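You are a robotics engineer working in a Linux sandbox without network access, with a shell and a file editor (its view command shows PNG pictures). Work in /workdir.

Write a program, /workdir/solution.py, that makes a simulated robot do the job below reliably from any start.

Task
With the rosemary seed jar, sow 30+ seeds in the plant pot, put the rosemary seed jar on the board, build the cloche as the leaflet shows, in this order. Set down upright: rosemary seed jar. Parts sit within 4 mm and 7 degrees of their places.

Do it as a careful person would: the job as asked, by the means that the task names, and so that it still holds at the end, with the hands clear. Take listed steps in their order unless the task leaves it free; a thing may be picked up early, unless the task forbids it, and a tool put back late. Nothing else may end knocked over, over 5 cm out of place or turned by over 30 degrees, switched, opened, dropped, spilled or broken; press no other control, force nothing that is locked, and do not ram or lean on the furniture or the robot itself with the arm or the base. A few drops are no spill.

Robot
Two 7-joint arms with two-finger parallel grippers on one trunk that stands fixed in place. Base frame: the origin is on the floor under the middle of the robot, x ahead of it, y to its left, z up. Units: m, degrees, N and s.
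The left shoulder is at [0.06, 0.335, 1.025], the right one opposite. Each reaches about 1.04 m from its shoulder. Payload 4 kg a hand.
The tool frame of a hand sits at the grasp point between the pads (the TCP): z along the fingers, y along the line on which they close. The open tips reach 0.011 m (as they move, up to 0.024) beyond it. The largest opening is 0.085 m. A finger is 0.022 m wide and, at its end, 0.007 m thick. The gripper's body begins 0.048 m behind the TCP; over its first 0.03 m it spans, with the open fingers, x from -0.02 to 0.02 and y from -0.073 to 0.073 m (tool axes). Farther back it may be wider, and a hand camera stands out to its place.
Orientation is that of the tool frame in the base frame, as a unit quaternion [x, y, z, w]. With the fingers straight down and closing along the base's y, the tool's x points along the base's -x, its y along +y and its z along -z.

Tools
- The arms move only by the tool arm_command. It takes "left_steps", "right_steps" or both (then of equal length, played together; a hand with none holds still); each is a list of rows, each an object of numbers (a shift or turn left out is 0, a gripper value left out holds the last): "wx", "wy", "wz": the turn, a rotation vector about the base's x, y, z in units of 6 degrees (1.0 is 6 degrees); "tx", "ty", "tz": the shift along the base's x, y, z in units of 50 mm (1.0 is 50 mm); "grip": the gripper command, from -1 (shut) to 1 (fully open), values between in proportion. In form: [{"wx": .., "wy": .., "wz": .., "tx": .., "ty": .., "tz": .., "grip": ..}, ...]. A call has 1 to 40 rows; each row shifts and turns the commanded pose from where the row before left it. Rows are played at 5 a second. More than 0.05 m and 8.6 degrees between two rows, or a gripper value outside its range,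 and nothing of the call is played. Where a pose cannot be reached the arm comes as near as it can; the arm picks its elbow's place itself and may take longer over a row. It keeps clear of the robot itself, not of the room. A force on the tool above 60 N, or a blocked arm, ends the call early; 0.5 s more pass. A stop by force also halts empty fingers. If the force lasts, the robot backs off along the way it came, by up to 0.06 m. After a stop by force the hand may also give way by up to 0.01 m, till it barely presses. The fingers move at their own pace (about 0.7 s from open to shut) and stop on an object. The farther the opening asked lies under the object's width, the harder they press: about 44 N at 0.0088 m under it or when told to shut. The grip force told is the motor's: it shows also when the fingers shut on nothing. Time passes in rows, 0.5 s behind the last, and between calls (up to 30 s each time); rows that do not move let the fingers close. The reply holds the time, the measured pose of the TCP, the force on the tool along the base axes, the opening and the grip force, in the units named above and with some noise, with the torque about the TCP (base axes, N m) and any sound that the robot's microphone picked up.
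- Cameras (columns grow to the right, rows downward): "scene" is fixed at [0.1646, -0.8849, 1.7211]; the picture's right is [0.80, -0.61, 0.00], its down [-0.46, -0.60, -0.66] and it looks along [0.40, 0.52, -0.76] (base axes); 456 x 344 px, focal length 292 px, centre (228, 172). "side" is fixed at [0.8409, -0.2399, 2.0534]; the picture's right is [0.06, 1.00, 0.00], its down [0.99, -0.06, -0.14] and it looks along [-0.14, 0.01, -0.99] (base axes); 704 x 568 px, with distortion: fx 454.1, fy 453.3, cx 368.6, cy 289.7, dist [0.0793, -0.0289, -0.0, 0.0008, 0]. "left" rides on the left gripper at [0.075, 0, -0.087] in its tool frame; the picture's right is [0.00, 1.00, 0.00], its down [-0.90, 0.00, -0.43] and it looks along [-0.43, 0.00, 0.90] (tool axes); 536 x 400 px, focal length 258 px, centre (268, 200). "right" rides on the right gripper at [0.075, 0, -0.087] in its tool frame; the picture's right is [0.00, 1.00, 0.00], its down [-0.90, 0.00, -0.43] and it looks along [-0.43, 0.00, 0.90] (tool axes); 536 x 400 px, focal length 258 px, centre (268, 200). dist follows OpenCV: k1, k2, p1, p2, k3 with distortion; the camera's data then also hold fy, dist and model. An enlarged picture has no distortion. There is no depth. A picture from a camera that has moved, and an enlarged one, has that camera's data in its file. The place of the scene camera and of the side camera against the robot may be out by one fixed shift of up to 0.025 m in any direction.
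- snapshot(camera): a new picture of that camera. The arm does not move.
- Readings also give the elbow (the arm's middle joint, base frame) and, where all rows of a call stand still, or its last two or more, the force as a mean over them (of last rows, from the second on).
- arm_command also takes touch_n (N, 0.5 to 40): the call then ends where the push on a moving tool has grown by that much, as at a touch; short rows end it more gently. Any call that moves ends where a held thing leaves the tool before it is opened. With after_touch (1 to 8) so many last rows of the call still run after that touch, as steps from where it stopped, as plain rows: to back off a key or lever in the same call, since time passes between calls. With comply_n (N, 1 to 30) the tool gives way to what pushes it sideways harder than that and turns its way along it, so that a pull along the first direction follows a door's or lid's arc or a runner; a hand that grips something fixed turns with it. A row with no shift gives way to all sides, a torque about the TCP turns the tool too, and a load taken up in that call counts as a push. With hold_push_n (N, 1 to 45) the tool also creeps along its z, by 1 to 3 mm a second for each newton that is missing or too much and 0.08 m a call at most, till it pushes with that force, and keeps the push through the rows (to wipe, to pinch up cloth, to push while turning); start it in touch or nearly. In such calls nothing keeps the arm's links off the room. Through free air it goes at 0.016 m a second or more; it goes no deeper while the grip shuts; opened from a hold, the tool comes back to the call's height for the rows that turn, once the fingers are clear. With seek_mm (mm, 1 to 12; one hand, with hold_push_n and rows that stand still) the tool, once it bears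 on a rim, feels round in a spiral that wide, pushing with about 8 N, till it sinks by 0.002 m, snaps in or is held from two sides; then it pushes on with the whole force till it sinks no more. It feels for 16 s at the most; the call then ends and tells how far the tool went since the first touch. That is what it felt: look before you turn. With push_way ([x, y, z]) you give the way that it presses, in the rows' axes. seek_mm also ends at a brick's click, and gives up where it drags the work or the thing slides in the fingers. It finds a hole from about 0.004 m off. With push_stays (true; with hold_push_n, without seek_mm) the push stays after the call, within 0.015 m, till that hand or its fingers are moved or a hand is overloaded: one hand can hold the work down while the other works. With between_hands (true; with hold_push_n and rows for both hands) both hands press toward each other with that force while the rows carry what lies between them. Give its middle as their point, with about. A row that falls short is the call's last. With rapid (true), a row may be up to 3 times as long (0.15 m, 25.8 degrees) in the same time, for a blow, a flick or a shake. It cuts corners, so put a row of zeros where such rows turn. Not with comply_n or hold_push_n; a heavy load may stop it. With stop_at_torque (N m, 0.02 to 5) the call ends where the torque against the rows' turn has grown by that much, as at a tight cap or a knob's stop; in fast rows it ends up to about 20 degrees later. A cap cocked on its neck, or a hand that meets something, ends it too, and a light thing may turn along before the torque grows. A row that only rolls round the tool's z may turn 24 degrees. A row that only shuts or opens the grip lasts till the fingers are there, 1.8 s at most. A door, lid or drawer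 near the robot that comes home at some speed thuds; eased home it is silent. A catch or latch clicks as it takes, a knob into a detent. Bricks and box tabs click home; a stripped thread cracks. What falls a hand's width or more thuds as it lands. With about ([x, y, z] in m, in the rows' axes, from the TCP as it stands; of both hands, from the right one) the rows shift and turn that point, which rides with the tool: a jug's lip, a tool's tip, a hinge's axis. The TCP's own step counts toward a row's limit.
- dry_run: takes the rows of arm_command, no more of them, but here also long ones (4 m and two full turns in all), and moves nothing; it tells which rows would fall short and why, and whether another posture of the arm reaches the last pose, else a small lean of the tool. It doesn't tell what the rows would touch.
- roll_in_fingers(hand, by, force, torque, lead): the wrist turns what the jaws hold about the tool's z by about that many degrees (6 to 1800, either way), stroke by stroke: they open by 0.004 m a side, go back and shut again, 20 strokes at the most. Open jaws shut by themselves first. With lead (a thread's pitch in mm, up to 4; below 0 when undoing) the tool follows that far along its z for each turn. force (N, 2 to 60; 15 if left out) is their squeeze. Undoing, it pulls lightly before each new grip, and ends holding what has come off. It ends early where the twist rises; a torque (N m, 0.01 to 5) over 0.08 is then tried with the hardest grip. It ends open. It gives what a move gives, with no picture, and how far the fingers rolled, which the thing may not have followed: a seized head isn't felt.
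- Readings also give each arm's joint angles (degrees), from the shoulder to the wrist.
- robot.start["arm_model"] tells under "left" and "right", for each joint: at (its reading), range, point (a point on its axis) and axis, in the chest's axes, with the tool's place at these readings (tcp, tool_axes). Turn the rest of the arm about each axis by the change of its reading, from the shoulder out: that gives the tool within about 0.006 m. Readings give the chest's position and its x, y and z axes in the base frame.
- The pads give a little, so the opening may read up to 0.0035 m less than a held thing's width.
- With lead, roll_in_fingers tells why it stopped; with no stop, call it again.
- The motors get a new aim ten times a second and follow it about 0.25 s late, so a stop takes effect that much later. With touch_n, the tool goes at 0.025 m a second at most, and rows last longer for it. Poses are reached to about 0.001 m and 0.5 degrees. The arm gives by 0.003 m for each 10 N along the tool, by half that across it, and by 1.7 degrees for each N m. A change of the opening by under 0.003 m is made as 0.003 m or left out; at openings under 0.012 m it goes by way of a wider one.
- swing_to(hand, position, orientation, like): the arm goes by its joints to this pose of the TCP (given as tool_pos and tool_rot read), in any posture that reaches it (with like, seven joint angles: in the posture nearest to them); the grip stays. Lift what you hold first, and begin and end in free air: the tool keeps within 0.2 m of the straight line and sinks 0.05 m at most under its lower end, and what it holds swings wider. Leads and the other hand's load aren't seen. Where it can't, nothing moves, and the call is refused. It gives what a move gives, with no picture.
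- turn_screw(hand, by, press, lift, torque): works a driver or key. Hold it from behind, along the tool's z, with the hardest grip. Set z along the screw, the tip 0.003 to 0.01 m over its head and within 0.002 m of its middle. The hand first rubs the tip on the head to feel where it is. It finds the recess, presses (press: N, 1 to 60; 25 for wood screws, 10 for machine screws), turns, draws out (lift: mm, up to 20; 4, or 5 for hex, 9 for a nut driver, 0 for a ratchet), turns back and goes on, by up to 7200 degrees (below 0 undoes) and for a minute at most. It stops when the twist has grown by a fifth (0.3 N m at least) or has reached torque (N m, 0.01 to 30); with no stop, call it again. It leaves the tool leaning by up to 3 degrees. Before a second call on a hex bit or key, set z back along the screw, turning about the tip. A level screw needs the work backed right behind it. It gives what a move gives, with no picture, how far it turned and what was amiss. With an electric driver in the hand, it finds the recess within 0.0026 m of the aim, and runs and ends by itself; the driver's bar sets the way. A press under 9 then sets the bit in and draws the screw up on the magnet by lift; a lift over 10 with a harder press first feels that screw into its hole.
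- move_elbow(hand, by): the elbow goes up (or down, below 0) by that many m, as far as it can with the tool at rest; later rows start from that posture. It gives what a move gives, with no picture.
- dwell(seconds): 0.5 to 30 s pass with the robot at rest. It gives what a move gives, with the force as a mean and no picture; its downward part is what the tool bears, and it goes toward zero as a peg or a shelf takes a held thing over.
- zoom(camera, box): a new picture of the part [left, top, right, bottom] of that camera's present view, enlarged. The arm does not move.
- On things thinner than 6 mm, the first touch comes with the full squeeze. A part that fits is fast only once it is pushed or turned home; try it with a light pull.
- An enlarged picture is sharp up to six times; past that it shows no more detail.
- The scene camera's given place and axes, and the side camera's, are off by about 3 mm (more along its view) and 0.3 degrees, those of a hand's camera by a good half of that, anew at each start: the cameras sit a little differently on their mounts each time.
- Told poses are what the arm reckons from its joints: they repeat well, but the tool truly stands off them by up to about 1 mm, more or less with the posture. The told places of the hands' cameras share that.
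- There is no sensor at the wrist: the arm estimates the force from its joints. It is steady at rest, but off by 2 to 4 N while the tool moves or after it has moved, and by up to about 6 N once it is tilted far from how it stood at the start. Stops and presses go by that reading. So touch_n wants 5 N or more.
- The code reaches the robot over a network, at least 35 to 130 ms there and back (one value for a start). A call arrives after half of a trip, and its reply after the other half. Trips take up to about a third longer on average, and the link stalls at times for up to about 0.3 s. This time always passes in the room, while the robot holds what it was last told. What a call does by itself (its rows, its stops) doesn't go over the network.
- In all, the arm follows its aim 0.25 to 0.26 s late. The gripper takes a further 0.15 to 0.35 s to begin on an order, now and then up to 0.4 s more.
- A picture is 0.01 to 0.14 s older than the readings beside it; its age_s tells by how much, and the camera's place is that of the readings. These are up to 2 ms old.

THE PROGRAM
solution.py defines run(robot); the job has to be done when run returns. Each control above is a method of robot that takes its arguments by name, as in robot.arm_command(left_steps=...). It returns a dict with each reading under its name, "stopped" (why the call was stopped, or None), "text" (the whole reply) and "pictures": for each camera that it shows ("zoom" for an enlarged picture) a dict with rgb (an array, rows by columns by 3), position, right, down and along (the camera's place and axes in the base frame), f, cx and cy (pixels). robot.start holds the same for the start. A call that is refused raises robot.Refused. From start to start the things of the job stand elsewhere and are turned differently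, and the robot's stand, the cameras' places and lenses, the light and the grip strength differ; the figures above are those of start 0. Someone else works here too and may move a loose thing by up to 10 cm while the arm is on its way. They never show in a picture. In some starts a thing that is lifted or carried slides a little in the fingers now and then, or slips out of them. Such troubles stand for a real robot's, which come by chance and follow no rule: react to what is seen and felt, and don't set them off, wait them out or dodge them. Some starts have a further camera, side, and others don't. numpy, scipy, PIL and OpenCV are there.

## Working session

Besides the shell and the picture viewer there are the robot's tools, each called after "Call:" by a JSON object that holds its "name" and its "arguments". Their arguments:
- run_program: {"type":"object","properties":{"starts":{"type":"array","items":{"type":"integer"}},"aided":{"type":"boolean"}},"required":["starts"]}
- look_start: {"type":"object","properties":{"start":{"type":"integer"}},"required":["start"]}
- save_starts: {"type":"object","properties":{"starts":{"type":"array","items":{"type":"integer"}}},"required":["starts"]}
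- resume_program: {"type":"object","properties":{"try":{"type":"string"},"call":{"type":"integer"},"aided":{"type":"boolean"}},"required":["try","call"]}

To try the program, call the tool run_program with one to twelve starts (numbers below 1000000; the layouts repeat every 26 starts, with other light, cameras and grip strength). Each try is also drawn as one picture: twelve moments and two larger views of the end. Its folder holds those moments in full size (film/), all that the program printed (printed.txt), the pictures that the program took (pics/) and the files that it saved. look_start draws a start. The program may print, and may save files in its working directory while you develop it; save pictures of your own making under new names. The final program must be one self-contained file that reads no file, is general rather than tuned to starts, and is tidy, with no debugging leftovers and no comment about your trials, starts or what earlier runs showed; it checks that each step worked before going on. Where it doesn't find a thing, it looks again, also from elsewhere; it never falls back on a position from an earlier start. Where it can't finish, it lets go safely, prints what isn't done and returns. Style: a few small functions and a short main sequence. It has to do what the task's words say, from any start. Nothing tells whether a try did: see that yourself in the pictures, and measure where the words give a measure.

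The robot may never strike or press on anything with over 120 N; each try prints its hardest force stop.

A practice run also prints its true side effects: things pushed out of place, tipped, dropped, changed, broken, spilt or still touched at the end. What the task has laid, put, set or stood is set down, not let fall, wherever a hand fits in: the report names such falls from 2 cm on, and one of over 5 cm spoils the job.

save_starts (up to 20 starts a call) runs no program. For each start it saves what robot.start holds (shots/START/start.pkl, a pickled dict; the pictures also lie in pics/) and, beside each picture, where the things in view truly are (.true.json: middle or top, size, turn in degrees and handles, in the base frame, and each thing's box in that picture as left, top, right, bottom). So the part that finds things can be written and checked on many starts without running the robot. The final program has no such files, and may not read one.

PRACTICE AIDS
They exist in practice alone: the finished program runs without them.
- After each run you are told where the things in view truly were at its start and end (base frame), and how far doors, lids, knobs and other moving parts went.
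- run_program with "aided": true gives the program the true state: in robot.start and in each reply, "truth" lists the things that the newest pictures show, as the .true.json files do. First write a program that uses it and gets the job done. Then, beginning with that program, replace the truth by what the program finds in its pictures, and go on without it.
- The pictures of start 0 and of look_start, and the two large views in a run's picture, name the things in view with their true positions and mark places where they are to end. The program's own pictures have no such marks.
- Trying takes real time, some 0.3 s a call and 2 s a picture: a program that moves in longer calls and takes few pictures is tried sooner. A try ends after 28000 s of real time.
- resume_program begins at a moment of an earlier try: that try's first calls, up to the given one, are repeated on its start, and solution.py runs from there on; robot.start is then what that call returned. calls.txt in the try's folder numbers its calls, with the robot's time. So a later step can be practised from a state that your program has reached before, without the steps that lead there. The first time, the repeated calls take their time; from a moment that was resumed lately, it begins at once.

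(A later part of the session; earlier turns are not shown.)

```bash
cd /workdir; ls; wc -l src/*.py; cat build.sh; ls w | head -100
```

```text
build.sh
lib0.py
meas.py
mont.py
pics
runs
shots
show.sh
solution.py
src
start0
t.py
tools_list.py
w
   74 src/a_base.py
  202 src/b_arm.py
  298 src/c_eyes.py
  166 src/d_paths.py
  496 src/e_steps.py
  106 src/y_dev.py
 1342 total
cd /workdir; cat src/a_base.py src/b_arm.py src/c_eyes.py src/d_paths.py src/e_steps.py > w/clean.py
if [ "$1" = clean ]; then cp w/clean.py solution.py; else cat w/clean.py src/y_dev.py > solution.py; fi
python -c "import ast;ast.parse(open('solution.py').read())"; wc -l w/clean.py
a.png
a.txt
b.png
b.txt
brk.py
clean.py
core.py
data.py
e1.py
e2.py
e3.py
e4.py
e5.py
ed.py
eye.py
m.png
m2.png
mk7.sh
mkresume.py
o.png
o1.txt
o2.txt
p.py
p1.txt
p2.txt
plan.py
plantest.py
pm.py
show.py
solution_046.py
src_019
src_021
src_023
src_026
src_034
src_045
stats.py
sum.sh
t1.py
t10.py
t11.py
t12.py
t13.py
t14.py
t15.py
t16.py
t17.py
t18.py
t19.py
t2.py
t20.py
t21.py
t22.py
t23.py
t24.py
t25.py
t26.py
t27.py
t28.py
t29.py
t3.py
t30.py
t31.py
t32.py
t33.py
t34.py
t35.py
t36.py
t4.py
t5.py
t6.py
t7.py
t8.py
t9.py
world.py
x1.py
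x2.py
x3.py
x4.py
x5.py
x6.py
x7.py
x_resume.py
x_topple.py
```

```bash
cd /workdir; cat src/a*.py; cat src/b*.py
```

```text
"""Sow rosemary from its jar, put the jar on the board and build the cloche."""
import itertools
from collections import namedtuple
from contextlib import suppress

import cv2
import numpy as np
from scipy.ndimage import gaussian_filter, map_coordinates
from scipy.spatial.transform import Rotation as Rot

X, Y, Z = np.eye(3)
MAT, BOARD, JAR_ALOFT, HIGH = 0.803, 0.808, 1.012, 1.16
SOCKET_RADIUS, SOCKET_TOP, DISH_FLOOR, POT_SEAT, PLUG_SEAT = 0.0585, 0.031, 0.007, 0.027, 0.174
RODS, ROD_LENGTH, ROD_OFFSET, HOLDER_FLOOR, HOLDER_TOP = ('stake', 'thermometer'), 0.115, 0.0452, 0.004, 0.029
SEEDS_WANTED, SEED_AREA = 30, 0.8e-6
POT_PACE = 0.005  # per row; any faster, and the squeezed pot may lose soil

# Each thing as a stack of upright cylinders: radius and top above its foot.
SHAPES = {
    'dish': [(0.084, 0.022), (0.044, 0.037)],
    'pot': [(0.051, 0.085)],
    'jar': [(0.020, 0.086)],
    'dome': [(0.076, 0.125), (0.062, 0.148), (0.042, 0.160), (0.020, 0.186)],
    'plug': [(0.019, 0.025)],
    'stake': [(0.012, 0.115)],
    'thermometer': [(0.010, 0.115)],
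}

# How each thing is held: the point of its axis `height` above its foot lies on the pads, `reach` beyond the TCP.
# The fingers come at `opening`, are told to go to `squeeze` and have lost the thing under `empty`.
Grip = namedtuple('Grip', 'height reach leans roll opening squeeze empty standoff')
GRIPS = {
    'jar': Grip(0.048, 0.0, (70,), 180, 0.085, 0.034, 0.036, 0.09),
    'fallen jar': Grip(0.020, 0.006, (20, 5), 0, 0.065, 0.034, 0.036, 0.07),
    'pot': Grip(0.044, 0.004, (70,), 180, 0.085, 0.0765, 0.07, 0.11),
    'stake': Grip(0.114, 0.0115, (20, 35), 0, 0.035, 0.0, 0.0015, 0.07),
    'thermometer': Grip(0.114, 0.0115, (20, 35, 50), 0, 0.035, 0.0, 0.008, 0.07),
    'dome': Grip(0.176, 0.011, (20, 32, 45), 0, 0.070, 0.028, 0.033, 0.07),
    'plug': Grip(0.023, 0.015, (15, 28, 40), 0, 0.050, 0.028, 0.033, 0.08),
}
FINGERTIP = (0.007, 0, 0.023)

# What each thing goes into or onto, and how high above that one's foot its own foot ends.
SEATS = {'jar': ('board', 0.0), 'pot': ('dish', POT_SEAT), 'stake': ('dish', DISH_FLOOR),
         'thermometer': ('dish', DISH_FLOOR), 'dome': ('dish', DISH_FLOOR), 'plug': ('dome', PLUG_SEAT)}


class Setback(Exception):
    """Something slipped, was shifted or was in the way; the step may be tried again."""


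class Trouble(Exception):
    """A step cannot be done."""


def heading(yaw):
    return np.array([np.cos(np.radians(yaw)), np.sin(np.radians(yaw)), 0.0])


def bearing(way):
    return np.degrees(np.arctan2(way[..., 1], way[..., 0]))


def at_height(p, z):
    return np.array([p[0], p[1], z])


def apart(a, b):
    return float(np.hypot(a[0] - b[0], a[1] - b[1]))


def attitude(yaw, lean, roll=0.0):
    """Fingers `lean` degrees ahead of straight down; roll 0 has the camera below, 180 on top."""
    return Rot.from_euler('ZYZ', [yaw, 180 - lean, roll], degrees=True)


# ---------------------------------------------------------------- the arms

# A held thing, with its foot and its axis in the tool frame.
Load = namedtuple('Load', 'name foot axis')


def hand_balls(opening):
    """The hand as balls in its tool frame: x, y, z and radius."""
    pad, tip, knuckle = opening / 2 + 0.004, 0.024 - 1.8 * opening ** 2, 0.047 + 0.13 * opening
    finger = [(0.007, pad, tip - 0.005, 0.006), (-0.007, pad, tip - 0.005, 0.006), (0, pad, tip - 0.022, 0.011),
              (0, pad + 0.001, tip - 0.04, 0.016), (0, 0.030 + 0.33 * opening, -0.050, 0.020),
              (0, knuckle, -0.080, 0.020), (0.060, 0.022, -0.156, 0.028)]
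    body = [(0.082, 0, -0.100, 0.024), (-0.038, 0, -0.104, 0.025), (0, 0, -0.072, 0.025), (0, 0, -0.115, 0.040)]
    wrist = [(0, 0, z, 0.046) for z in np.arange(-0.15, -0.32, -0.04)]
    return np.vstack([finger, np.array(finger) * [1, -1, 1, 1], body, wrist])


class Arm:
    """One arm: its readings, its moves, what it holds and a model of its joints."""

    def __init__(self, robot, hand):
        self.robot, self.hand, self.reply = robot, hand, robot.start
        self.side = 1 if hand == 'left' else -1
        model = robot.start['arm_model'][hand]
        axes, chest = np.array(robot.start['chest axes']), np.array(robot.start['chest position'])
        self.zero, self.limits = np.radians(model['at']), np.radians(model['range'])
        self.points = np.vstack([model['point'], model['tcp']]) @ axes + chest
        self.axes = np.array(model['axis']) @ axes
        self.axes /= np.linalg.norm(self.axes, axis=1, keepdims=True)
        self.tool = Rot.from_matrix((np.array(model['tool_axes']) @ axes).T).as_matrix()
        self.aim = self.pos, self.rot
        self.camera, self.load, self.taken_as = Camera(self), None, None

    def read(self, name):
        return np.array(self.reply[f'{self.hand}_{name}'])

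    @property
    def pos(self):
        return self.read('tool_pos')

    @property
    def rot(self):
        return Rot.from_quat(self.read('tool_rot'))

    @property
    def joints(self):
        return np.radians(self.read('joint angles'))

    @property
    def foot(self):
        """Where the foot of the held thing is."""
        return self.pos + self.rot.apply(self.load.foot)

    def hold(self, name, foot, axis):
        self.load = Load(name, *self.rot.inv().apply([foot - self.pos, axis]))

    def chain(self, q):
        """Joint points with the TCP, joint axes and tool rotation, for many postures at once."""
        turn, shift = np.tile(np.eye(3), (len(q), 1, 1)), np.zeros((len(q), 3))
        points, axes = [], []
        for i in range(7):
            points.append(turn @ self.points[i] + shift)
            axes.append(turn @ self.axes[i])
            turn = turn @ Rot.from_rotvec(np.outer(q[:, i] - self.zero[i], self.axes[i])).as_matrix()
            shift = points[-1] - turn @ self.points[i]
        points.append(turn @ self.points[7] + shift)
        return np.stack(points, 1), np.stack(axes, 1), turn @ self.tool

    def solve(self, q, pos, rot, rounds):
        """Least joint motion from q toward the poses; gives the postures and how far they miss."""
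        for _ in range(rounds):
            points, axes, tool = self.chain(q)
            twist = Rot.from_matrix(rot.as_matrix() @ tool.transpose(0, 2, 1)).as_rotvec()
            miss = np.hstack([pos - points[:, 7], twist])
            jac = np.concatenate([np.cross(axes, points[:, 7:] - points[:, :7]), axes], 2)
            step = (jac @ np.linalg.solve(jac.transpose(0, 2, 1) @ jac + 2e-4 * np.eye(6), miss[..., None]))[..., 0]
            step /= np.maximum(1, np.abs(step).max(1, keepdims=True) / 0.4)
            q = np.clip(q + step, *self.limits.T)
        return q, np.linalg.norm(miss * [1, 1, 1, 0.2, 0.2, 0.2], axis=1)

    def balls(self, q, hand):
        """Centres and radii of balls that cover the hand and the arm."""
        points, _, tool = self.chain(q)
        forearm = points[:, 3:4] + np.linspace(0, 1, 7)[:, None] * (points[:, 5:6] - points[:, 3:4])
        centres = np.hstack([points[:, 7:] + hand[:, :3] @ tool.transpose(0, 2, 1), forearm])
        return centres, np.r_[hand[:, 3], [0.06] * 7]

    def send(self, rows, **options):
        """Plays rows; where the tool is stopped or falls short, the robot aims at where it is, and so does this arm."""
        for first in range(0, len(rows), 40):
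            self.reply = self.robot.arm_command(**{self.hand + '_steps': rows[first:first + 40]}, **options)
            if self.reply['stopped']:
                break
        off = np.linalg.norm(self.pos - self.aim[0]) > 0.005 or (self.rot * self.aim[1].inv()).magnitude() > 0.035
        if off or self.reply['stopped']:
            self.aim = self.pos, self.rot
        return self.reply['stopped']

    def move(self, pos, rot=None, step=0.03, turn=6.0, **options):
        """A straight line to a pose, eased in and out; gives the reason if the call was stopped."""
        rot = self.aim[1] if rot is None else rot
        step = min(step, POT_PACE) if self.load and self.load.name == 'pot' else step
        shift, twist = pos - self.aim[0], (rot * self.aim[1].inv()).as_rotvec(degrees=True)
        time = np.linspace(0, 1, 2 + int(1.5 * max(np.linalg.norm(shift) / step, np.linalg.norm(twist) / turn)))
        rows = np.outer(np.diff(time ** 2 * (3 - 2 * time)), np.r_[shift / 0.05, twist / 6])
        self.aim = pos, rot
        return self.send([dict(zip(('tx', 'ty', 'tz', 'wx', 'wy', 'wz'), row)) for row in rows.tolist()], **options)

    def shift(self, by, **options):
        return self.move(self.aim[0] + by, **options)

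    def grip(self, opening):
        self.send([{'grip': float(np.clip(opening / 0.0425 - 1, -1, 1))}])

    def wait(self, seconds):
        self.reply = self.robot.dwell(seconds=seconds)

    def swing(self, pos, rot, posture):
        try:
            self.reply = self.robot.swing_to(hand=self.hand, position=pos.tolist(), orientation=rot.as_quat().tolist(),
                                             like=np.degrees(posture).tolist())
        except self.robot.Refused as refusal:
            raise Setback(f'the arm cannot swing there ({refusal})')
        self.aim = self.pos, self.rot


# ---------------------------------------------------------------- choosing a way

Leg = namedtuple('Leg', 'paths cylinders opening')


def clearance(centres, radii, cylinders):
    """Each ball's gap to the nearest of the cylinders (x, y, radius, top) or to the table."""
    sideways = np.linalg.norm(centres[..., None, :2] - cylinders[:, :2], axis=-1) - cylinders[:, 2]
    above = centres[..., None, 2] - cylinders[:, 3]
    gaps = np.hypot(np.maximum(sideways, 0), np.maximum(above, 0)).min(-1)
    return np.minimum(gaps, centres[..., 2] - BOARD + 0.02) - radii


def posture_costs(arm, q, miss, leg):
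    """Costs for lack of room, of joint travel, of bend in elbow and wrist, and of reach; 10 is too much."""
    def lack(value, wanted):
        return 10 * np.maximum(0, 1 - value / wanted) ** 3
    spare = np.degrees(np.minimum(q - arm.limits[:, 0], arm.limits[:, 1] - q)).min(1)
    gaps = clearance(*arm.balls(q, hand_balls(leg.opening)), leg.cylinders)
    elbow, wrist = np.degrees([q[:, 3], np.abs(q[:, 5])])
    return np.array([(0.7 * lack(gaps, 0.03) + lack(gaps, 0.006)).sum(1), lack(spare, 30),
                     2 * lack(elbow, 55), 0.6 * lack(wrist, 40), (miss / 0.003) ** 2])


def path_cost(arm, q, paths, leg):
    """Plays equally long paths from the postures q; gives the cost of each and the last postures."""
    points, _, tool = arm.chain(q)
    pos, rot, costs = points[:, 7], Rot.from_matrix(tool), []
    for poses in zip(*paths):
        shift = np.array([p for p, _ in poses]) - pos
        twist = (Rot.concatenate([r for _, r in poses]) * rot.inv()).as_rotvec()
        count = int(1 + max(np.abs(shift).max() / 0.04, np.abs(twist).max() / 0.2))
        for _ in range(count):
            pos, rot = pos + shift / count, Rot.from_rotvec(twist / count) * rot
            q, miss = arm.solve(q, pos, rot, 3)
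            costs.append(posture_costs(arm, q, miss, leg))
    return (np.max(costs, 0) + np.mean(costs, 0)).sum(0), q


def first_postures(arm, pos, rot):
    """Distinct elbow-up postures that reach a pose."""
    toward = bearing(pos - 0.31 * rot.apply(Z) - arm.points[1])
    seeds = np.radians([(swivel - toward, 25, swivel, 90, a, b, c) for swivel in (-35, 0, 35)
                        for a in (-110, 0, 110) for b in (-60, 60) for c in (-140, -30, 60, 150)])
    q, miss = arm.solve(seeds, pos, rot, 30)
    kept = []
    for posture in q[(miss < 0.001) & (arm.chain(q)[0][:, 3, 2] > 1.2)]:
        if all(np.abs(posture - other).max() > 0.5 for other in kept):
            kept.append(posture)
    return kept


def best_way(arm, legs, swing):
    """Cheapest path of the first leg that also leaves a way through the later legs.

    A leg has alternative paths, the cylinders to keep clear of and the fingers' opening.
    Gives the cost, the posture to begin in and the path.
    """
    starts = [(q, path) for path in legs[0].paths for q in (first_postures(arm, *path[0]) if swing else [arm.joints])]
    if not starts:
        return np.inf, None, None
    q, origin = np.array([posture for posture, _ in starts]), np.arange(len(starts))
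    on_the_way = [posture_costs(arm, q + share * (arm.joints - q), np.zeros(len(q)), legs[0])[0]
                  for share in np.arange(0, 1, 0.1)]
    effort = 0.05 * np.abs(q - arm.joints).max(1) + swing * np.max(on_the_way, 0)
    cost, q = path_cost(arm, q, [path for _, path in starts], legs[0])
    cost += effort
    for leg in legs[1:]:
        kept = np.argsort(cost)[:20]
        repeated = np.repeat(kept, len(leg.paths))
        more, q = path_cost(arm, q[repeated], leg.paths * len(kept), leg)
        cost, origin = cost[repeated] + more, origin[repeated]
    best = np.argmin(cost)
    return (cost[best], *starts[origin[best]])
```

```bash
cd /workdir; cat src/c*.py
```

```text
# ---------------------------------------------------------------- what things look like

def ring(radius, height, count=32, arc=180, thick=0.0):
    """Outline points of a level circle as rows of place, tangent and the radius of the wire."""
    a = np.radians(arc) * ((np.arange(count) + 0.5) / count * 2 - 1)
    cos, sin, one = np.cos(a), np.sin(a), np.ones(count)
    return np.c_[radius * cos, radius * sin, height * one, -sin, cos, 0 * one, thick * one]


def line(start, end, count=8, thick=0.0):
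    way, share = np.subtract(end, start), (np.arange(count) + 0.5) / count
    return np.c_[start + np.outer(share, way), np.tile(way / np.linalg.norm(way), (count, 1)), thick * np.ones(count)]


def flanks(low, high, radii, count=8):
    """The two sides of an upright cylinder or cone."""
    return np.vstack([line(low * Z, high * Z, count, side * np.linspace(*radii, count)) for side in (1, -1)])


def frame(half_x, half_y, height, counts):
    corners = [(x * half_x, y * half_y, height) for x, y in ((1, -1), (1, 1), (-1, 1), (-1, -1), (1, -1))]
    return np.vstack([line(a, b, count) for a, b, count in zip(corners, corners[1:], 2 * counts)])


def shifted(parts, by):
    return np.vstack(parts) + np.r_[by, 0, 0, 0, 0]


def laid(outline):
    """The jar's outline on its side, with its foot toward x and the place where it is held over the origin."""
    turn = Rot.from_rotvec(-90 * Y, degrees=True)
    return np.c_[turn.apply(outline[:, :3]) + (0.048, 0, 0.02), turn.apply(outline[:, 3:6]), outline[:, 6]]


def mirrored(start, end, count, by):
    return np.vstack([line(start, end, count), line(np.multiply(start, by), np.multiply(end, by), count)])


# Outline points, patches (colour and points), the weight of each, and whether the look's x turns to the camera.
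# Each row of `least` is enough to accept it: a share of the outline, a share of the first patch, which glare may wash
# out, and that patch's lead over the second.
Look = namedtuple('Look', 'outline patches weights least round')


def look_of(least, outline, patches=(), is_round=True):
    return Look(np.vstack(outline), [(colour, points[:, :3]) for colour, _, points in patches],
                np.array([1] + [weight for _, weight, _ in patches]), np.atleast_2d(least), is_round)


def tinted(colour, weight, inside, outside):
    return [(colour, weight, np.vstack(inside)), (colour, -weight, outside)]


PADS = [mirrored(start, end, count, (1, -1, 1)) for start, end, count in (
    ((0.011, 0.0441, 0.0082), (0.011, 0.0494, 0.0082), 6), ((0.011, 0.0441, -0.0255), (0.011, 0.0494, -0.0255), 6),
    ((0.011, 0.0442, -0.024), (0.011, 0.0442, 0.008), 10), ((0.011, 0.0493, -0.024), (0.011, 0.0493, 0.008), 10),
    ((0.006, 0.0429, 0.0118), (-0.007, 0.0429, 0.0118), 10), ((-0.0108, 0.0429, -0.024), (-0.0108, 0.0429, 0.006), 16))]
ROUND_SOCKET = [ring(0.008, 0, 24), ring(0.0044, 0, 16)]
SLOT = [frame(0.0077, 0.012, 0, (8, 6)), frame(0.0022, 0.0068, 0, (8, 4))]
POT_RIM = [ring(0.0476, 0.0819, 64, thick=0.002)]
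DARK_RIM = tinted('dark', 0.7, ring(0.0476, 0.082), ring(0.0508, 0.083))
SOIL = [('soil', 0.5, np.vstack([ring(0.012, 0.075, 8), ring(0.025, 0.075, 16)]))]
DISH_RIM = np.vstack([ring(0.0837, 0.0219, 48), ring(0.0789, 0.0219, 48)])
LOOKS = {
    'pads': look_of(0.3, PADS, is_round=False),
    'board': look_of(0.3, [frame(0.28, 0.1, 0, (20, 48))], is_round=False),
    'dish': look_of([(0.42, 0.3), (0.54, 0)], [DISH_RIM, ring(0.0837, 0, 12, 70)],
                    tinted('blue', 0.3, ring(0.072, 0.015, 16), ring(0.105, 0.01, 12))),
    'dish under glass': look_of(0.2, [DISH_RIM[np.abs(DISH_RIM[:, 0]) < 0.045]]),
    'sockets': look_of(0.3, [shifted(ROUND_SOCKET, (SOCKET_RADIUS, 0, SOCKET_TOP)),
                             shifted(SLOT, (-SOCKET_RADIUS, 0, SOCKET_TOP))], is_round=False),
    'stake hole': look_of(0.3, [frame(0.0028, 0.0067, 0, (8, 4))], is_round=False),
    'thermometer hole': look_of(0.4, [ring(0.0034, 0, 16)]),
    'stake socket': look_of(0.3, SLOT, is_round=False),
    'thermometer socket': look_of(0.3, ROUND_SOCKET + [flanks(-0.02, 0, (0.008, 0.008), 4)]),
    'pot': look_of([(0.45, 0.6), (0.65, 0.4)], POT_RIM, SOIL + DARK_RIM, is_round=False),
    'jar': look_of([(0.4, 0.5), (0.58, 0)],
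                   [ring(0.0152, 0.070, 40, thick=0.0017), ring(0.0152, 0.070, 24, thick=-0.0017),
                    flanks(0.004, 0.056, (0.0201, 0.0201))],
                   tinted('green', 0.3, ring(0.0152, 0.071, 16), ring(0.024, 0.071, 8))),
    'fallen jar': look_of((0.34, 0, 0.08),
                          [laid(ring(0.0152, 0.070, 12, thick=0.0017)), laid(ring(0.0195, 0.001, 12)),
                           laid(flanks(0.004, 0.056, (0.0201, 0.0201), 14))],
                          tinted('tint', 0.6, shifted([frame(0.018, 0.011, 0.02, (1, 3))], 0.02 * X),
                                 shifted([frame(0.05, 0.032, 0.02, (2, 4))], 0.012 * X)), is_round=False),
    'dome': look_of([(0.35, 0.3), (0.5, 0)],
                    [ring(0.0189, 0.186), ring(0.0132, 0.186, 24), flanks(0.16, 0.184, (0.0188, 0.0188), 6),
                     ring(0.0733, 0.0027, 24, thick=0.0017), ring(0.0733, 0.0027, 24, thick=-0.0017)],
                    tinted('green', 0.3, [ring(0.016, 0.186, 12), ring(0.018, 0.176, 6, 50)], ring(0.035, 0.18, 12))),
    'plug': look_of([(0.35, 0.3), (0.56, 0)],
                    [ring(0.0177, 0.025), flanks(0.014, 0.024, (0.0188, 0.0188), 4), ring(0.0188, 0.0128, 12, 60)],
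                    tinted('yellow', 0.3, [ring(0.015, 0.025, 12), ring(0.018, 0.019, 6, 50)], ring(0.034, 0.02, 12))),
    'holder': look_of(0.35, [frame(0.0198, 0.07, 0.029, (24, 12)), shifted([ring(0.0034, 0.029, 10)], ROD_OFFSET * Y),
                             shifted([frame(0.0028, 0.0067, 0.029, (4, 2))], -ROD_OFFSET * Y)], is_round=False),
    'stake': look_of(0.38, [frame(0.0015, 0.009, 0.115, (8, 4))] + [
        mirrored((0.0015, y, 0.085), (0.0015, y, 0.113), 4, (-1, 1, 1)) for y in (0.009, -0.009)], is_round=False),
    'thermometer': look_of([(0.46, 0.5), (0.6, 0)], [ring(0.0058, 0.115, 20), flanks(0.095, 0.114, (0.0068, 0.0068))],
                           tinted('red', 0.3, [ring(0.004, 0.115, 4), ring(0.0068, 0.111, 6, 60)],
                                  ring(0.012, 0.115, 12))),
    'held pot': look_of(0.5, POT_RIM, DARK_RIM, is_round=False),
    'held stake': look_of(0.45, [mirrored((0.0015, 0.006, 0.0005), (0.0015, 0.006, 0.025), 10, (-1, 1, 1)),
                                 line((-0.0012, 0.006, 0), (0.0012, 0.006, 0), 10)],
                          tinted('tan', 0.3, line((0, 0.006, 0.0004), (0, 0.006, 0.004)),
                                 line((0, 0.006, -0.0004), (0, 0.006, -0.004))), is_round=False),
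    'held thermometer': look_of(0.3, [mirrored((0, 0.0007, 0.0002), (0, 0.0024, 0.004), 10, (1, -1, 1)),
                                      flanks(0.005, 0.064, (0.0025, 0.0025), 12), ring(0.0006, 0.0003, 4, 60),
                                      ring(0.0069, 0.0719, 12, 60), flanks(0.074, 0.09, (0.0069, 0.0069), 4)]),
}
LOOKS.update({'held ' + name: LOOKS[name]._replace(least=np.array([[0.28]])) for name in ('jar', 'dome', 'plug')})
LOOKS['holder from near'] = LOOKS['holder']._replace(least=np.array([[0.25]]))
LOOKS['jar from afar'] = LOOKS['jar']._replace(least=np.array([[0.57]]))

# Hue with its tolerance in degrees, and the saturation that counts in full.
COLOURS = {'blue': (200, 35, 0.2), 'green': (150, 55, 0.22), 'yellow': (51, 22, 0.5), 'red': (2, 14, 0.45),
           'tan': (35, 20, 0.5)}


# ---------------------------------------------------------------- pictures

def ramp(value, low, high):
    return np.clip((value - low) / (high - low), 0, 1)


class View:
    """A picture with its camera, and its maps of edges and colours."""

    def __init__(self, picture, eye, turn=Rot.identity()):
        self.rgb, self.eye, self.f = picture['rgb'].astype(np.float32), eye, picture['f']
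        self.axes = turn.apply([picture['right'], picture['down'], picture['along']])
        self.centre = np.array([picture['cx'], picture['cy']]) - 0.5
        self.maps = {}

    def local(self, points):
        return (points - self.eye) @ self.axes.T

    def pixels(self, local):
        return self.centre + self.f * local[..., :2] / np.maximum(local[..., 2:], 0.01)

    def edges(self):
        """Edge direction as a doubled angle; its length is near 1 on the crest of any clear edge."""
        smooth = cv2.GaussianBlur(np.sqrt(self.rgb), (0, 0), 1.0)
        dx, dy = (cv2.Scharr(smooth, -1, *order) / 32 for order in ((1, 0), (0, 1)))
        xx, yy, xy = (dx * dx).sum(2), (dy * dy).sum(2), (dx * dy).sum(2)
        floor = 0.02 + 3 * np.percentile(xx + yy, 30)
        return ((xx - yy + 2j * xy) / (cv2.dilate(xx + yy, np.ones((3, 3))) + floor)).astype(np.complex64)

    def soil(self):
        """Where the picture is dark and crumbly."""
        grey = np.sqrt(self.rgb).mean(2)
        crumbs = np.abs(gaussian_filter(grey, 1.5) - gaussian_filter(grey, 4))
        return ramp(gaussian_filter(crumbs, 4), 0.1, 0.2) * ramp(gaussian_filter(grey, 4), 9, 7.5)

    def redness(self):
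        return self.rgb[..., 0] - self.rgb[..., 1]

    def grey(self):
        return self.rgb.mean(2)

    def dark(self):
        """Where the picture is dark but for thin glints."""
        return ramp(cv2.morphologyEx(self.grey(), cv2.MORPH_OPEN, np.ones((11, 11))), 80, 50)

    def tint(self):
        """How much greener than red the picture is, as it is through the jar's glass."""
        return ramp(-cv2.blur(self.redness(), (5, 5)) / (cv2.blur(self.grey(), (5, 5)) + 5), -0.5, 0.2)

    def colour(self, name):
        hue, saturation, value = cv2.split(cv2.cvtColor(cv2.blur(self.rgb, (3, 3)) / 255, cv2.COLOR_RGB2HSV))
        wanted, tolerance, full = COLOURS[name]
        return (ramp(np.abs((hue - wanted + 180) % 360 - 180), tolerance, tolerance / 2)
                * ramp(saturation, 0.6 * full, full) * ramp(value, 0.04, 0.1))

    def layer(self, name, blur):
        if (name, blur) not in self.maps:
            if blur:
                made = gaussian_filter(self.layer(name, 0), blur) * (np.sqrt(1 + blur) if name == 'edges' else 1)
            else:
                made = self.colour(name) if name in COLOURS else getattr(self, name)()
            self.maps[name, blur] = made
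        return self.maps[name, blur]

    def sample(self, name, local, blur=0):
        at = self.pixels(local)
        return map_coordinates(self.layer(name, blur), [at[..., 1], at[..., 0]], order=int(blur < 2))


def turns(poses):
    """The rotations of poses, each given as foot, tilt as a level rotation vector, yaw, and squash along x."""
    return (Rot.from_rotvec(poses[..., 3:6] * [1, 1, 0], degrees=True)
            * Rot.from_rotvec(poses[..., 3:6] * Z, degrees=True))


def placing(view, look, poses):
    """For each pose, the look's axes and its foot in the camera's frame."""
    if look.round:
        poses = np.c_[poses[:, :5], bearing(view.eye - poses[:, :3]), poses[:, 6]]
    axes = view.axes @ turns(poses).as_matrix() * (1 - poses[:, None, 6:] * X)
    return axes.transpose(0, 2, 1), view.local(poses[:, None, :3])


def outline_at(view, look, axes, feet):
    """The outline's points in the camera's frame, and their normals in the picture as complex numbers."""
    points, wire = look.outline[:, :3] @ axes + feet, look.outline[:, 6:]
    normals = np.cross(points, look.outline[:, 3:6] @ axes)
    square = (normals ** 2).sum(-1, keepdims=True)
    return (points + normals * wire / np.sqrt(np.maximum(square - wire ** 2, 1e-5)),
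            normals[..., 0] + 1j * normals[..., 1] + 1e-12)


def match(view, look, poses, blur=0):
    """For each pose, the share of the outline that lies on edges and of each patch that has its colour."""
    axes, feet = placing(view, look, poses)
    points, normals = outline_at(view, look, axes, feet)
    shares = [(view.sample('edges', points, blur) * normals.conj() / normals).real]
    shares += [view.sample(colour, spots @ axes + feet, blur) for colour, spots in look.patches]
    return np.column_stack([share.mean(1) for share in shares])


def fit(view, look, pose, reach, gain=0.0):
    """The best pose near a guess, or None where the look isn't there: a grid search, then differential evolution.

    Each row of reach is the largest change of the pose in one way. The guess stays unless it is beaten by `gain`.
    """
    size = np.linalg.norm(look.outline[:, :3], axis=1).max()
    spans, step = np.linalg.norm(reach * np.r_[1, 1, 1, np.radians([size] * 3), size], axis=1), 0.001
    while np.prod(2 * np.ceil(spans / step) + 1) > 20000:
        step *= 1.2
    counts = np.ceil(spans / step)
    tries = np.array(list(itertools.product(*[np.arange(-n, n + 1) / n for n in counts])))
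    blur, random = 0.1 * step * view.f / max(0.1, view.local(pose[:3])[2]), np.random.default_rng(0)
    for shrink in 0.85 ** np.arange(30):
        scores = match(view, look, pose + tries @ reach, min(2, int(blur * shrink))) @ look.weights
        order = np.argsort(0.02 * (tries ** 2).sum(1) - scores)
        elite = tries[order[:80]]
        a, b, c = random.choice(elite, (3, 800))
        tries = np.vstack([elite, a + 0.6 * (b - c) + 0.3 * shrink * random.normal(size=a.shape) / counts]).clip(-1, 1)
    poses = np.array([pose, pose + elite[0] @ reach])
    shares = match(view, look, poses)
    best = np.argmax(shares @ look.weights + (gain, 0))
    evidence = np.r_[shares[best, :2], -np.diff(shares[best, 1:3])]
    return poses[best] if (evidence[:look.least.shape[1]] >= look.least).all(1).any() else None


def ways(level=0.0, up=0.0, yaw=0.0, tilt=0.0, pivot=0.0, squash=0.0):
    """The reach of a fit along the base's axes; it tilts about a point `pivot` above the foot."""
    sizes = np.array([level, level, up, tilt, tilt, yaw, squash])
    reach = np.diag(sizes)
    reach[3, 1], reach[4, 0] = np.radians(tilt) * pivot, -np.radians(tilt) * pivot
    return reach[sizes > 0]


class Camera:
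    """A hand's camera; the pads in its first picture tell where on the hand it really sits."""

    def __init__(self, arm):
        self.arm, self.first, self.to_tool = arm, arm.robot.start['pictures'][arm.hand], arm.rot.inv()
        self.size = np.array(self.first['rgb'].shape[1::-1])
        told = self.to_tool.apply(self.first['position'] - arm.pos)
        pads = fit(View(self.first, told, self.to_tool), LOOKS['pads'], np.zeros(7), ways(0.006, 0.008))
        self.mount = told if pads is None else told - pads[:3]

    @property
    def eye(self):
        return self.arm.pos + self.arm.rot.apply(self.mount)

    def enlarge(self, low, high):
        reply = self.arm.robot.zoom(camera=self.arm.hand, box=np.r_[low, high].astype(int).tolist())
        return View(reply['pictures']['zoom'], self.eye)

    def whole(self):
        """The whole view, put together from its four quarters enlarged."""
        half = self.size // 2
        rows = [[self.enlarge(half * (x, y), half * (x + 1, y + 1)) for x in (0, 1)] for y in (0, 1)]
        view = rows[0][0]
        view.rgb = np.vstack([np.hstack([tile.rgb for tile in row]) for row in rows])
        return view

    def close_up(self, look, poses):
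        """A picture that holds the look at all these poses, and the part of the look that is in view."""
        lens = View(self.first, self.eye, self.arm.rot * self.to_tool)
        points = outline_at(lens, look, *placing(lens, look, poses))[0]
        at = lens.pixels(points)
        inside = ((at[0] > 0) & (at[0] < self.size)).all(1)
        if inside.mean() < 0.3:
            return None, None
        at = at[:, inside].reshape(-1, 2).clip(0, self.size)
        least = max(1 / 6, lens.f * 0.08 / np.median(points[..., 2]) / self.size[1])
        box = self.size * np.clip((1.15 * np.ptp(at, axis=0) / self.size).max(), least, 1)
        low = ((at.min(0) + at.max(0) - box) / 2).clip(0, self.size - box)
        return self.enlarge(low, low + box), look._replace(outline=look.outline[inside])

    def measure(self, name, foot, reach, yaw=0.0, axis=Z, squash=0.0, gain=0.0):
        """The pose of a look near a guess, or None where it isn't there."""
        guess = np.r_[foot, Rot.align_vectors([axis], [Z])[0].as_rotvec(degrees=True)[:2], yaw, squash]
        view, look = self.close_up(LOOKS[name], guess + np.vstack([0 * guess, reach, -reach]))
        return view and fit(view, look, guess, reach, gain)
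```

```bash
cd /workdir; cat src/d*.py
```

```text
# ---------------------------------------------------------------- the bench and the ways over it

class Bench:
    """The arms, and where the foot of each thing was last seen and how it was turned."""

    def __init__(self, robot):
        self.arms = [Arm(robot, 'left'), Arm(robot, 'right')]
        self.at, self.yaw, self.blind = {}, {}, []

    def other(self, arm):
        return self.arms[arm is self.arms[0]]

    def cylinders(self, *left_out):
        """What the arms keep clear of: the things, the robot's trunk and the leaflet's side of the table."""
        rows = [(*p[:2], radius, p[2] + top) for name, p in self.at.items() if name not in left_out
                for radius, top in SHAPES.get(name, [])]
        rows += [(0, 0, 0.05, 2.0)] + [(0.06, y, 0.12, 0.89) for y in (-0.35, -0.12, 0.12, 0.35)]
        if 'holder' in self.at:
            along, across = heading(self.yaw['holder'] + 90), heading(self.yaw['holder'])
            rows += [(*(self.at['holder'] + u * along + v * across)[:2], 0.012, self.at['holder'][2] + HOLDER_TOP)
                     for u in np.linspace(-0.061, 0.061, 8) for v in (-0.01, 0.01)]
        if 'board' in self.at:
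            x, y = self.at['board'][:2]
            rows += [(x + dx, y - dy, 0.05, 1.07) for dx in (-0.06, 0, 0.06) for dy in np.arange(0.356, 0.7, 0.1)]
        return np.array(rows)

    def height_over(self, name, start, end):
        """Lowest height of a thing's foot that clears all that stands between two places."""
        cylinders = self.cylinders(name)
        line = np.linspace(start[:2], end[:2], 40)
        gaps = np.linalg.norm(line[:, None] - cylinders[:, :2], axis=-1).min(0) - cylinders[:, 2]
        height = cylinders[gaps < SHAPES[name][0][0] + 0.02, 3].max(initial=BOARD) + (0.03 if name in RODS else 0.015)
        return max(height, JAR_ALOFT) if name == 'jar' else height

    def outward(self, name):
        """From the dish's middle toward a rod's socket."""
        return heading(self.yaw['dish']) * (1 if name == 'thermometer' else -1)

    def seat(self, name):
        """Where a part's foot is to end."""
        base, height = SEATS[name]
        return self.at[base] + height * Z + (SOCKET_RADIUS * self.outward(name) if name in RODS else 0)

    def free_spots(self):
        """The places on the board with most room around them."""
        cylinders, yaw = self.cylinders('jar'), self.yaw['board']
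        spots = np.array([self.at['board'] + u * heading(yaw) + v * heading(yaw + 90)
                          for u in np.arange(-0.24, 0.245, 0.015) for v in np.arange(-0.06, 0.065, 0.02)])
        room = (np.linalg.norm(spots[:, None, :2] - cylinders[:, :2], axis=-1) - cylinders[:, 2]).min(1)
        return spots[room > 0.75 * room.max()]


def tcp_for(name, foot, rot):
    return foot + GRIPS[name].height * Z - rot.apply(GRIPS[name].reach * Z)


def leaving(pos, rot, back):
    """From a pose back along the fingers, then up."""
    away = pos - back * rot.apply(Z)
    return [(pos, rot), (away, rot), (at_height(away, max(away[2] + 0.01, HIGH)), rot)]


def yaws_for(name, slot=0.0):
    """The fingers are in line with the flat stake's slot; a hand that lies low comes from the robot's side only."""
    if name == 'stake':
        return [slot % 180 - 90]
    return range(-60, 61, 12) if GRIPS[name].roll else range(-96, 97, 12)


def fetch_leg(bench, name, lean):
    """From high up to a stand-off, on to the grasp, and up with the thing; not from where it was lost from sight."""
    grip, foot, paths = GRIPS[name], bench.at[name], []
    lifted = at_height(foot, bench.height_over(name, foot, bench.seat(name)))
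    yaws = yaws_for(name, bench.yaw['holder'])
    failed = [yaw for place, yaw in bench.blind if apart(place, foot) < 0.01]
    for yaw in [yaw for yaw in yaws if all(abs(yaw - other) > 18 for other in failed)] or yaws:
        rot = attitude(yaw, lean, grip.roll)
        paths.append(leaving(tcp_for(name, foot, rot), rot, grip.standoff)[::-1] + [(tcp_for(name, lifted, rot), rot)])
    return Leg(paths, bench.cylinders(name), grip.opening)


def place_leg(bench, name, lean):
    """Across to above the seat, down, and away; the pot must not hide a rod's socket from the camera."""
    grip, paths = GRIPS[name], []
    seats = bench.free_spots() if name == 'jar' else [bench.seat(name)]
    yaws = yaws_for(name, bench.yaw['dish'])
    if name in RODS:
        yaws = [yaw for yaw in yaws if heading(yaw) @ bench.outward(name) < 0.1]
    for yaw, seat in itertools.product(yaws, seats):
        rot, above = attitude(yaw, lean, grip.roll), at_height(seat, bench.height_over(name, bench.at[name], seat))
        paths.append([(tcp_for(name, above, rot), rot)] + leaving(tcp_for(name, seat, rot), rot, 0.07))
    return Leg(paths, bench.cylinders(name, *['pot'] * (name in RODS)), grip.opening)


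def pour_leg(bench):
    """The jar's mouth stays over the pot's middle and sinks while the hand rolls, and back."""
    grip, paths = GRIPS['jar'], []
    mouth = attitude(0, grip.leans[0], 180).inv().apply((0.086 - grip.height) * Z)
    for yaw, way in itertools.product(yaws_for('jar'), (1, -1)):
        path = []
        for roll in np.linspace(0, 160, 11):
            rot = attitude(yaw, np.interp(roll, (0, 90, 160), (grip.leans[0], 76, 93)), 180 + way * roll)
            height = np.interp(roll, (0, 90, 125, 150), (JAR_ALOFT + 0.086 - MAT, 0.175, 0.147, 0.137))
            path.append((bench.at['pot'] + height * Z - rot.apply(mouth), rot))
        paths.append(path + path[-2::-1])
    return Leg(paths, bench.cylinders('jar', 'pot'), 0.04)


def righting_leg(bench, lean):
    """Down to the fallen jar and up; then the hand leans over till the jar is upright, and sets it where it stood."""
    name, home, paths = 'fallen jar', bench.at['jar'], []
    yaw = bench.yaw[name] % 360 - 180
    rot = attitude(yaw, -lean, 180)
    grasp = tcp_for(name, bench.at[name], rot)
    for last in [last + turn for last in yaws_for('jar') for turn in (-360, 0, 360) if abs(last + turn - yaw) < 200]:
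        turning = [(grasp + share * (home - grasp) + (0.07 + 0.1 * share) * Z,
                    attitude(yaw + share * (last - yaw), 90 * share - lean, 180)) for share in np.linspace(0, 1, 7)]
        upright = turning[-1][1]
        paths.append([(grasp + 0.12 * Z, rot), (grasp, rot), *turning,
                      *leaving(tcp_for('jar', home, upright), upright, 0.08)])
    return Leg(paths, bench.cylinders('jar'), GRIPS[name].opening)


def plans_for(bench, name):
    """The legs that take a thing to its seat, for each lean of the hand."""
    for lean in GRIPS[name].leans:
        pouring = [pour_leg(bench)] if name == 'jar' else []
        yield [fetch_leg(bench, name, lean), *pouring, place_leg(bench, name, lean)]


def pose_plan(bench, pos, rot):
    return [Leg([[(np.array(pos), rot)]], bench.cylinders(), 0.085)]


def rise(arm):
    if arm.pos[2] < HIGH - 0.02:
        arm.move(at_height(arm.pos, HIGH))


def park(bench, arm):
    """Out of the way at its own side, with its camera on the board."""
    spot = (0.32, 0.56 * arm.side, 1.25)
    if np.linalg.norm(arm.pos - spot) > 0.02:
        _, posture, path = best_way(arm, pose_plan(bench, spot, attitude(-50 * arm.side, 58, 180)), swing=True)
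        arm.swing(*path[0], posture)


def begin(bench, plans):
    """Swings an arm to the start of the first easy plan, or else of the easiest; the other arm parks."""
    for arm in bench.arms:
        rise(arm)
    options = []
    for rank, legs in enumerate(plans):
        for arm in bench.arms:
            cost, posture, path = best_way(arm, legs, swing=True)
            options.append((cost + 3 * rank, posture, path, arm))
        cost, posture, path, arm = min(options, key=lambda option: option[0])
        if cost < 5:
            break
    if cost > 200:
        raise Setback('no arm has a clear way')
    park(bench, bench.other(arm))
    arm.swing(*path[0], posture)
    return arm, path
```

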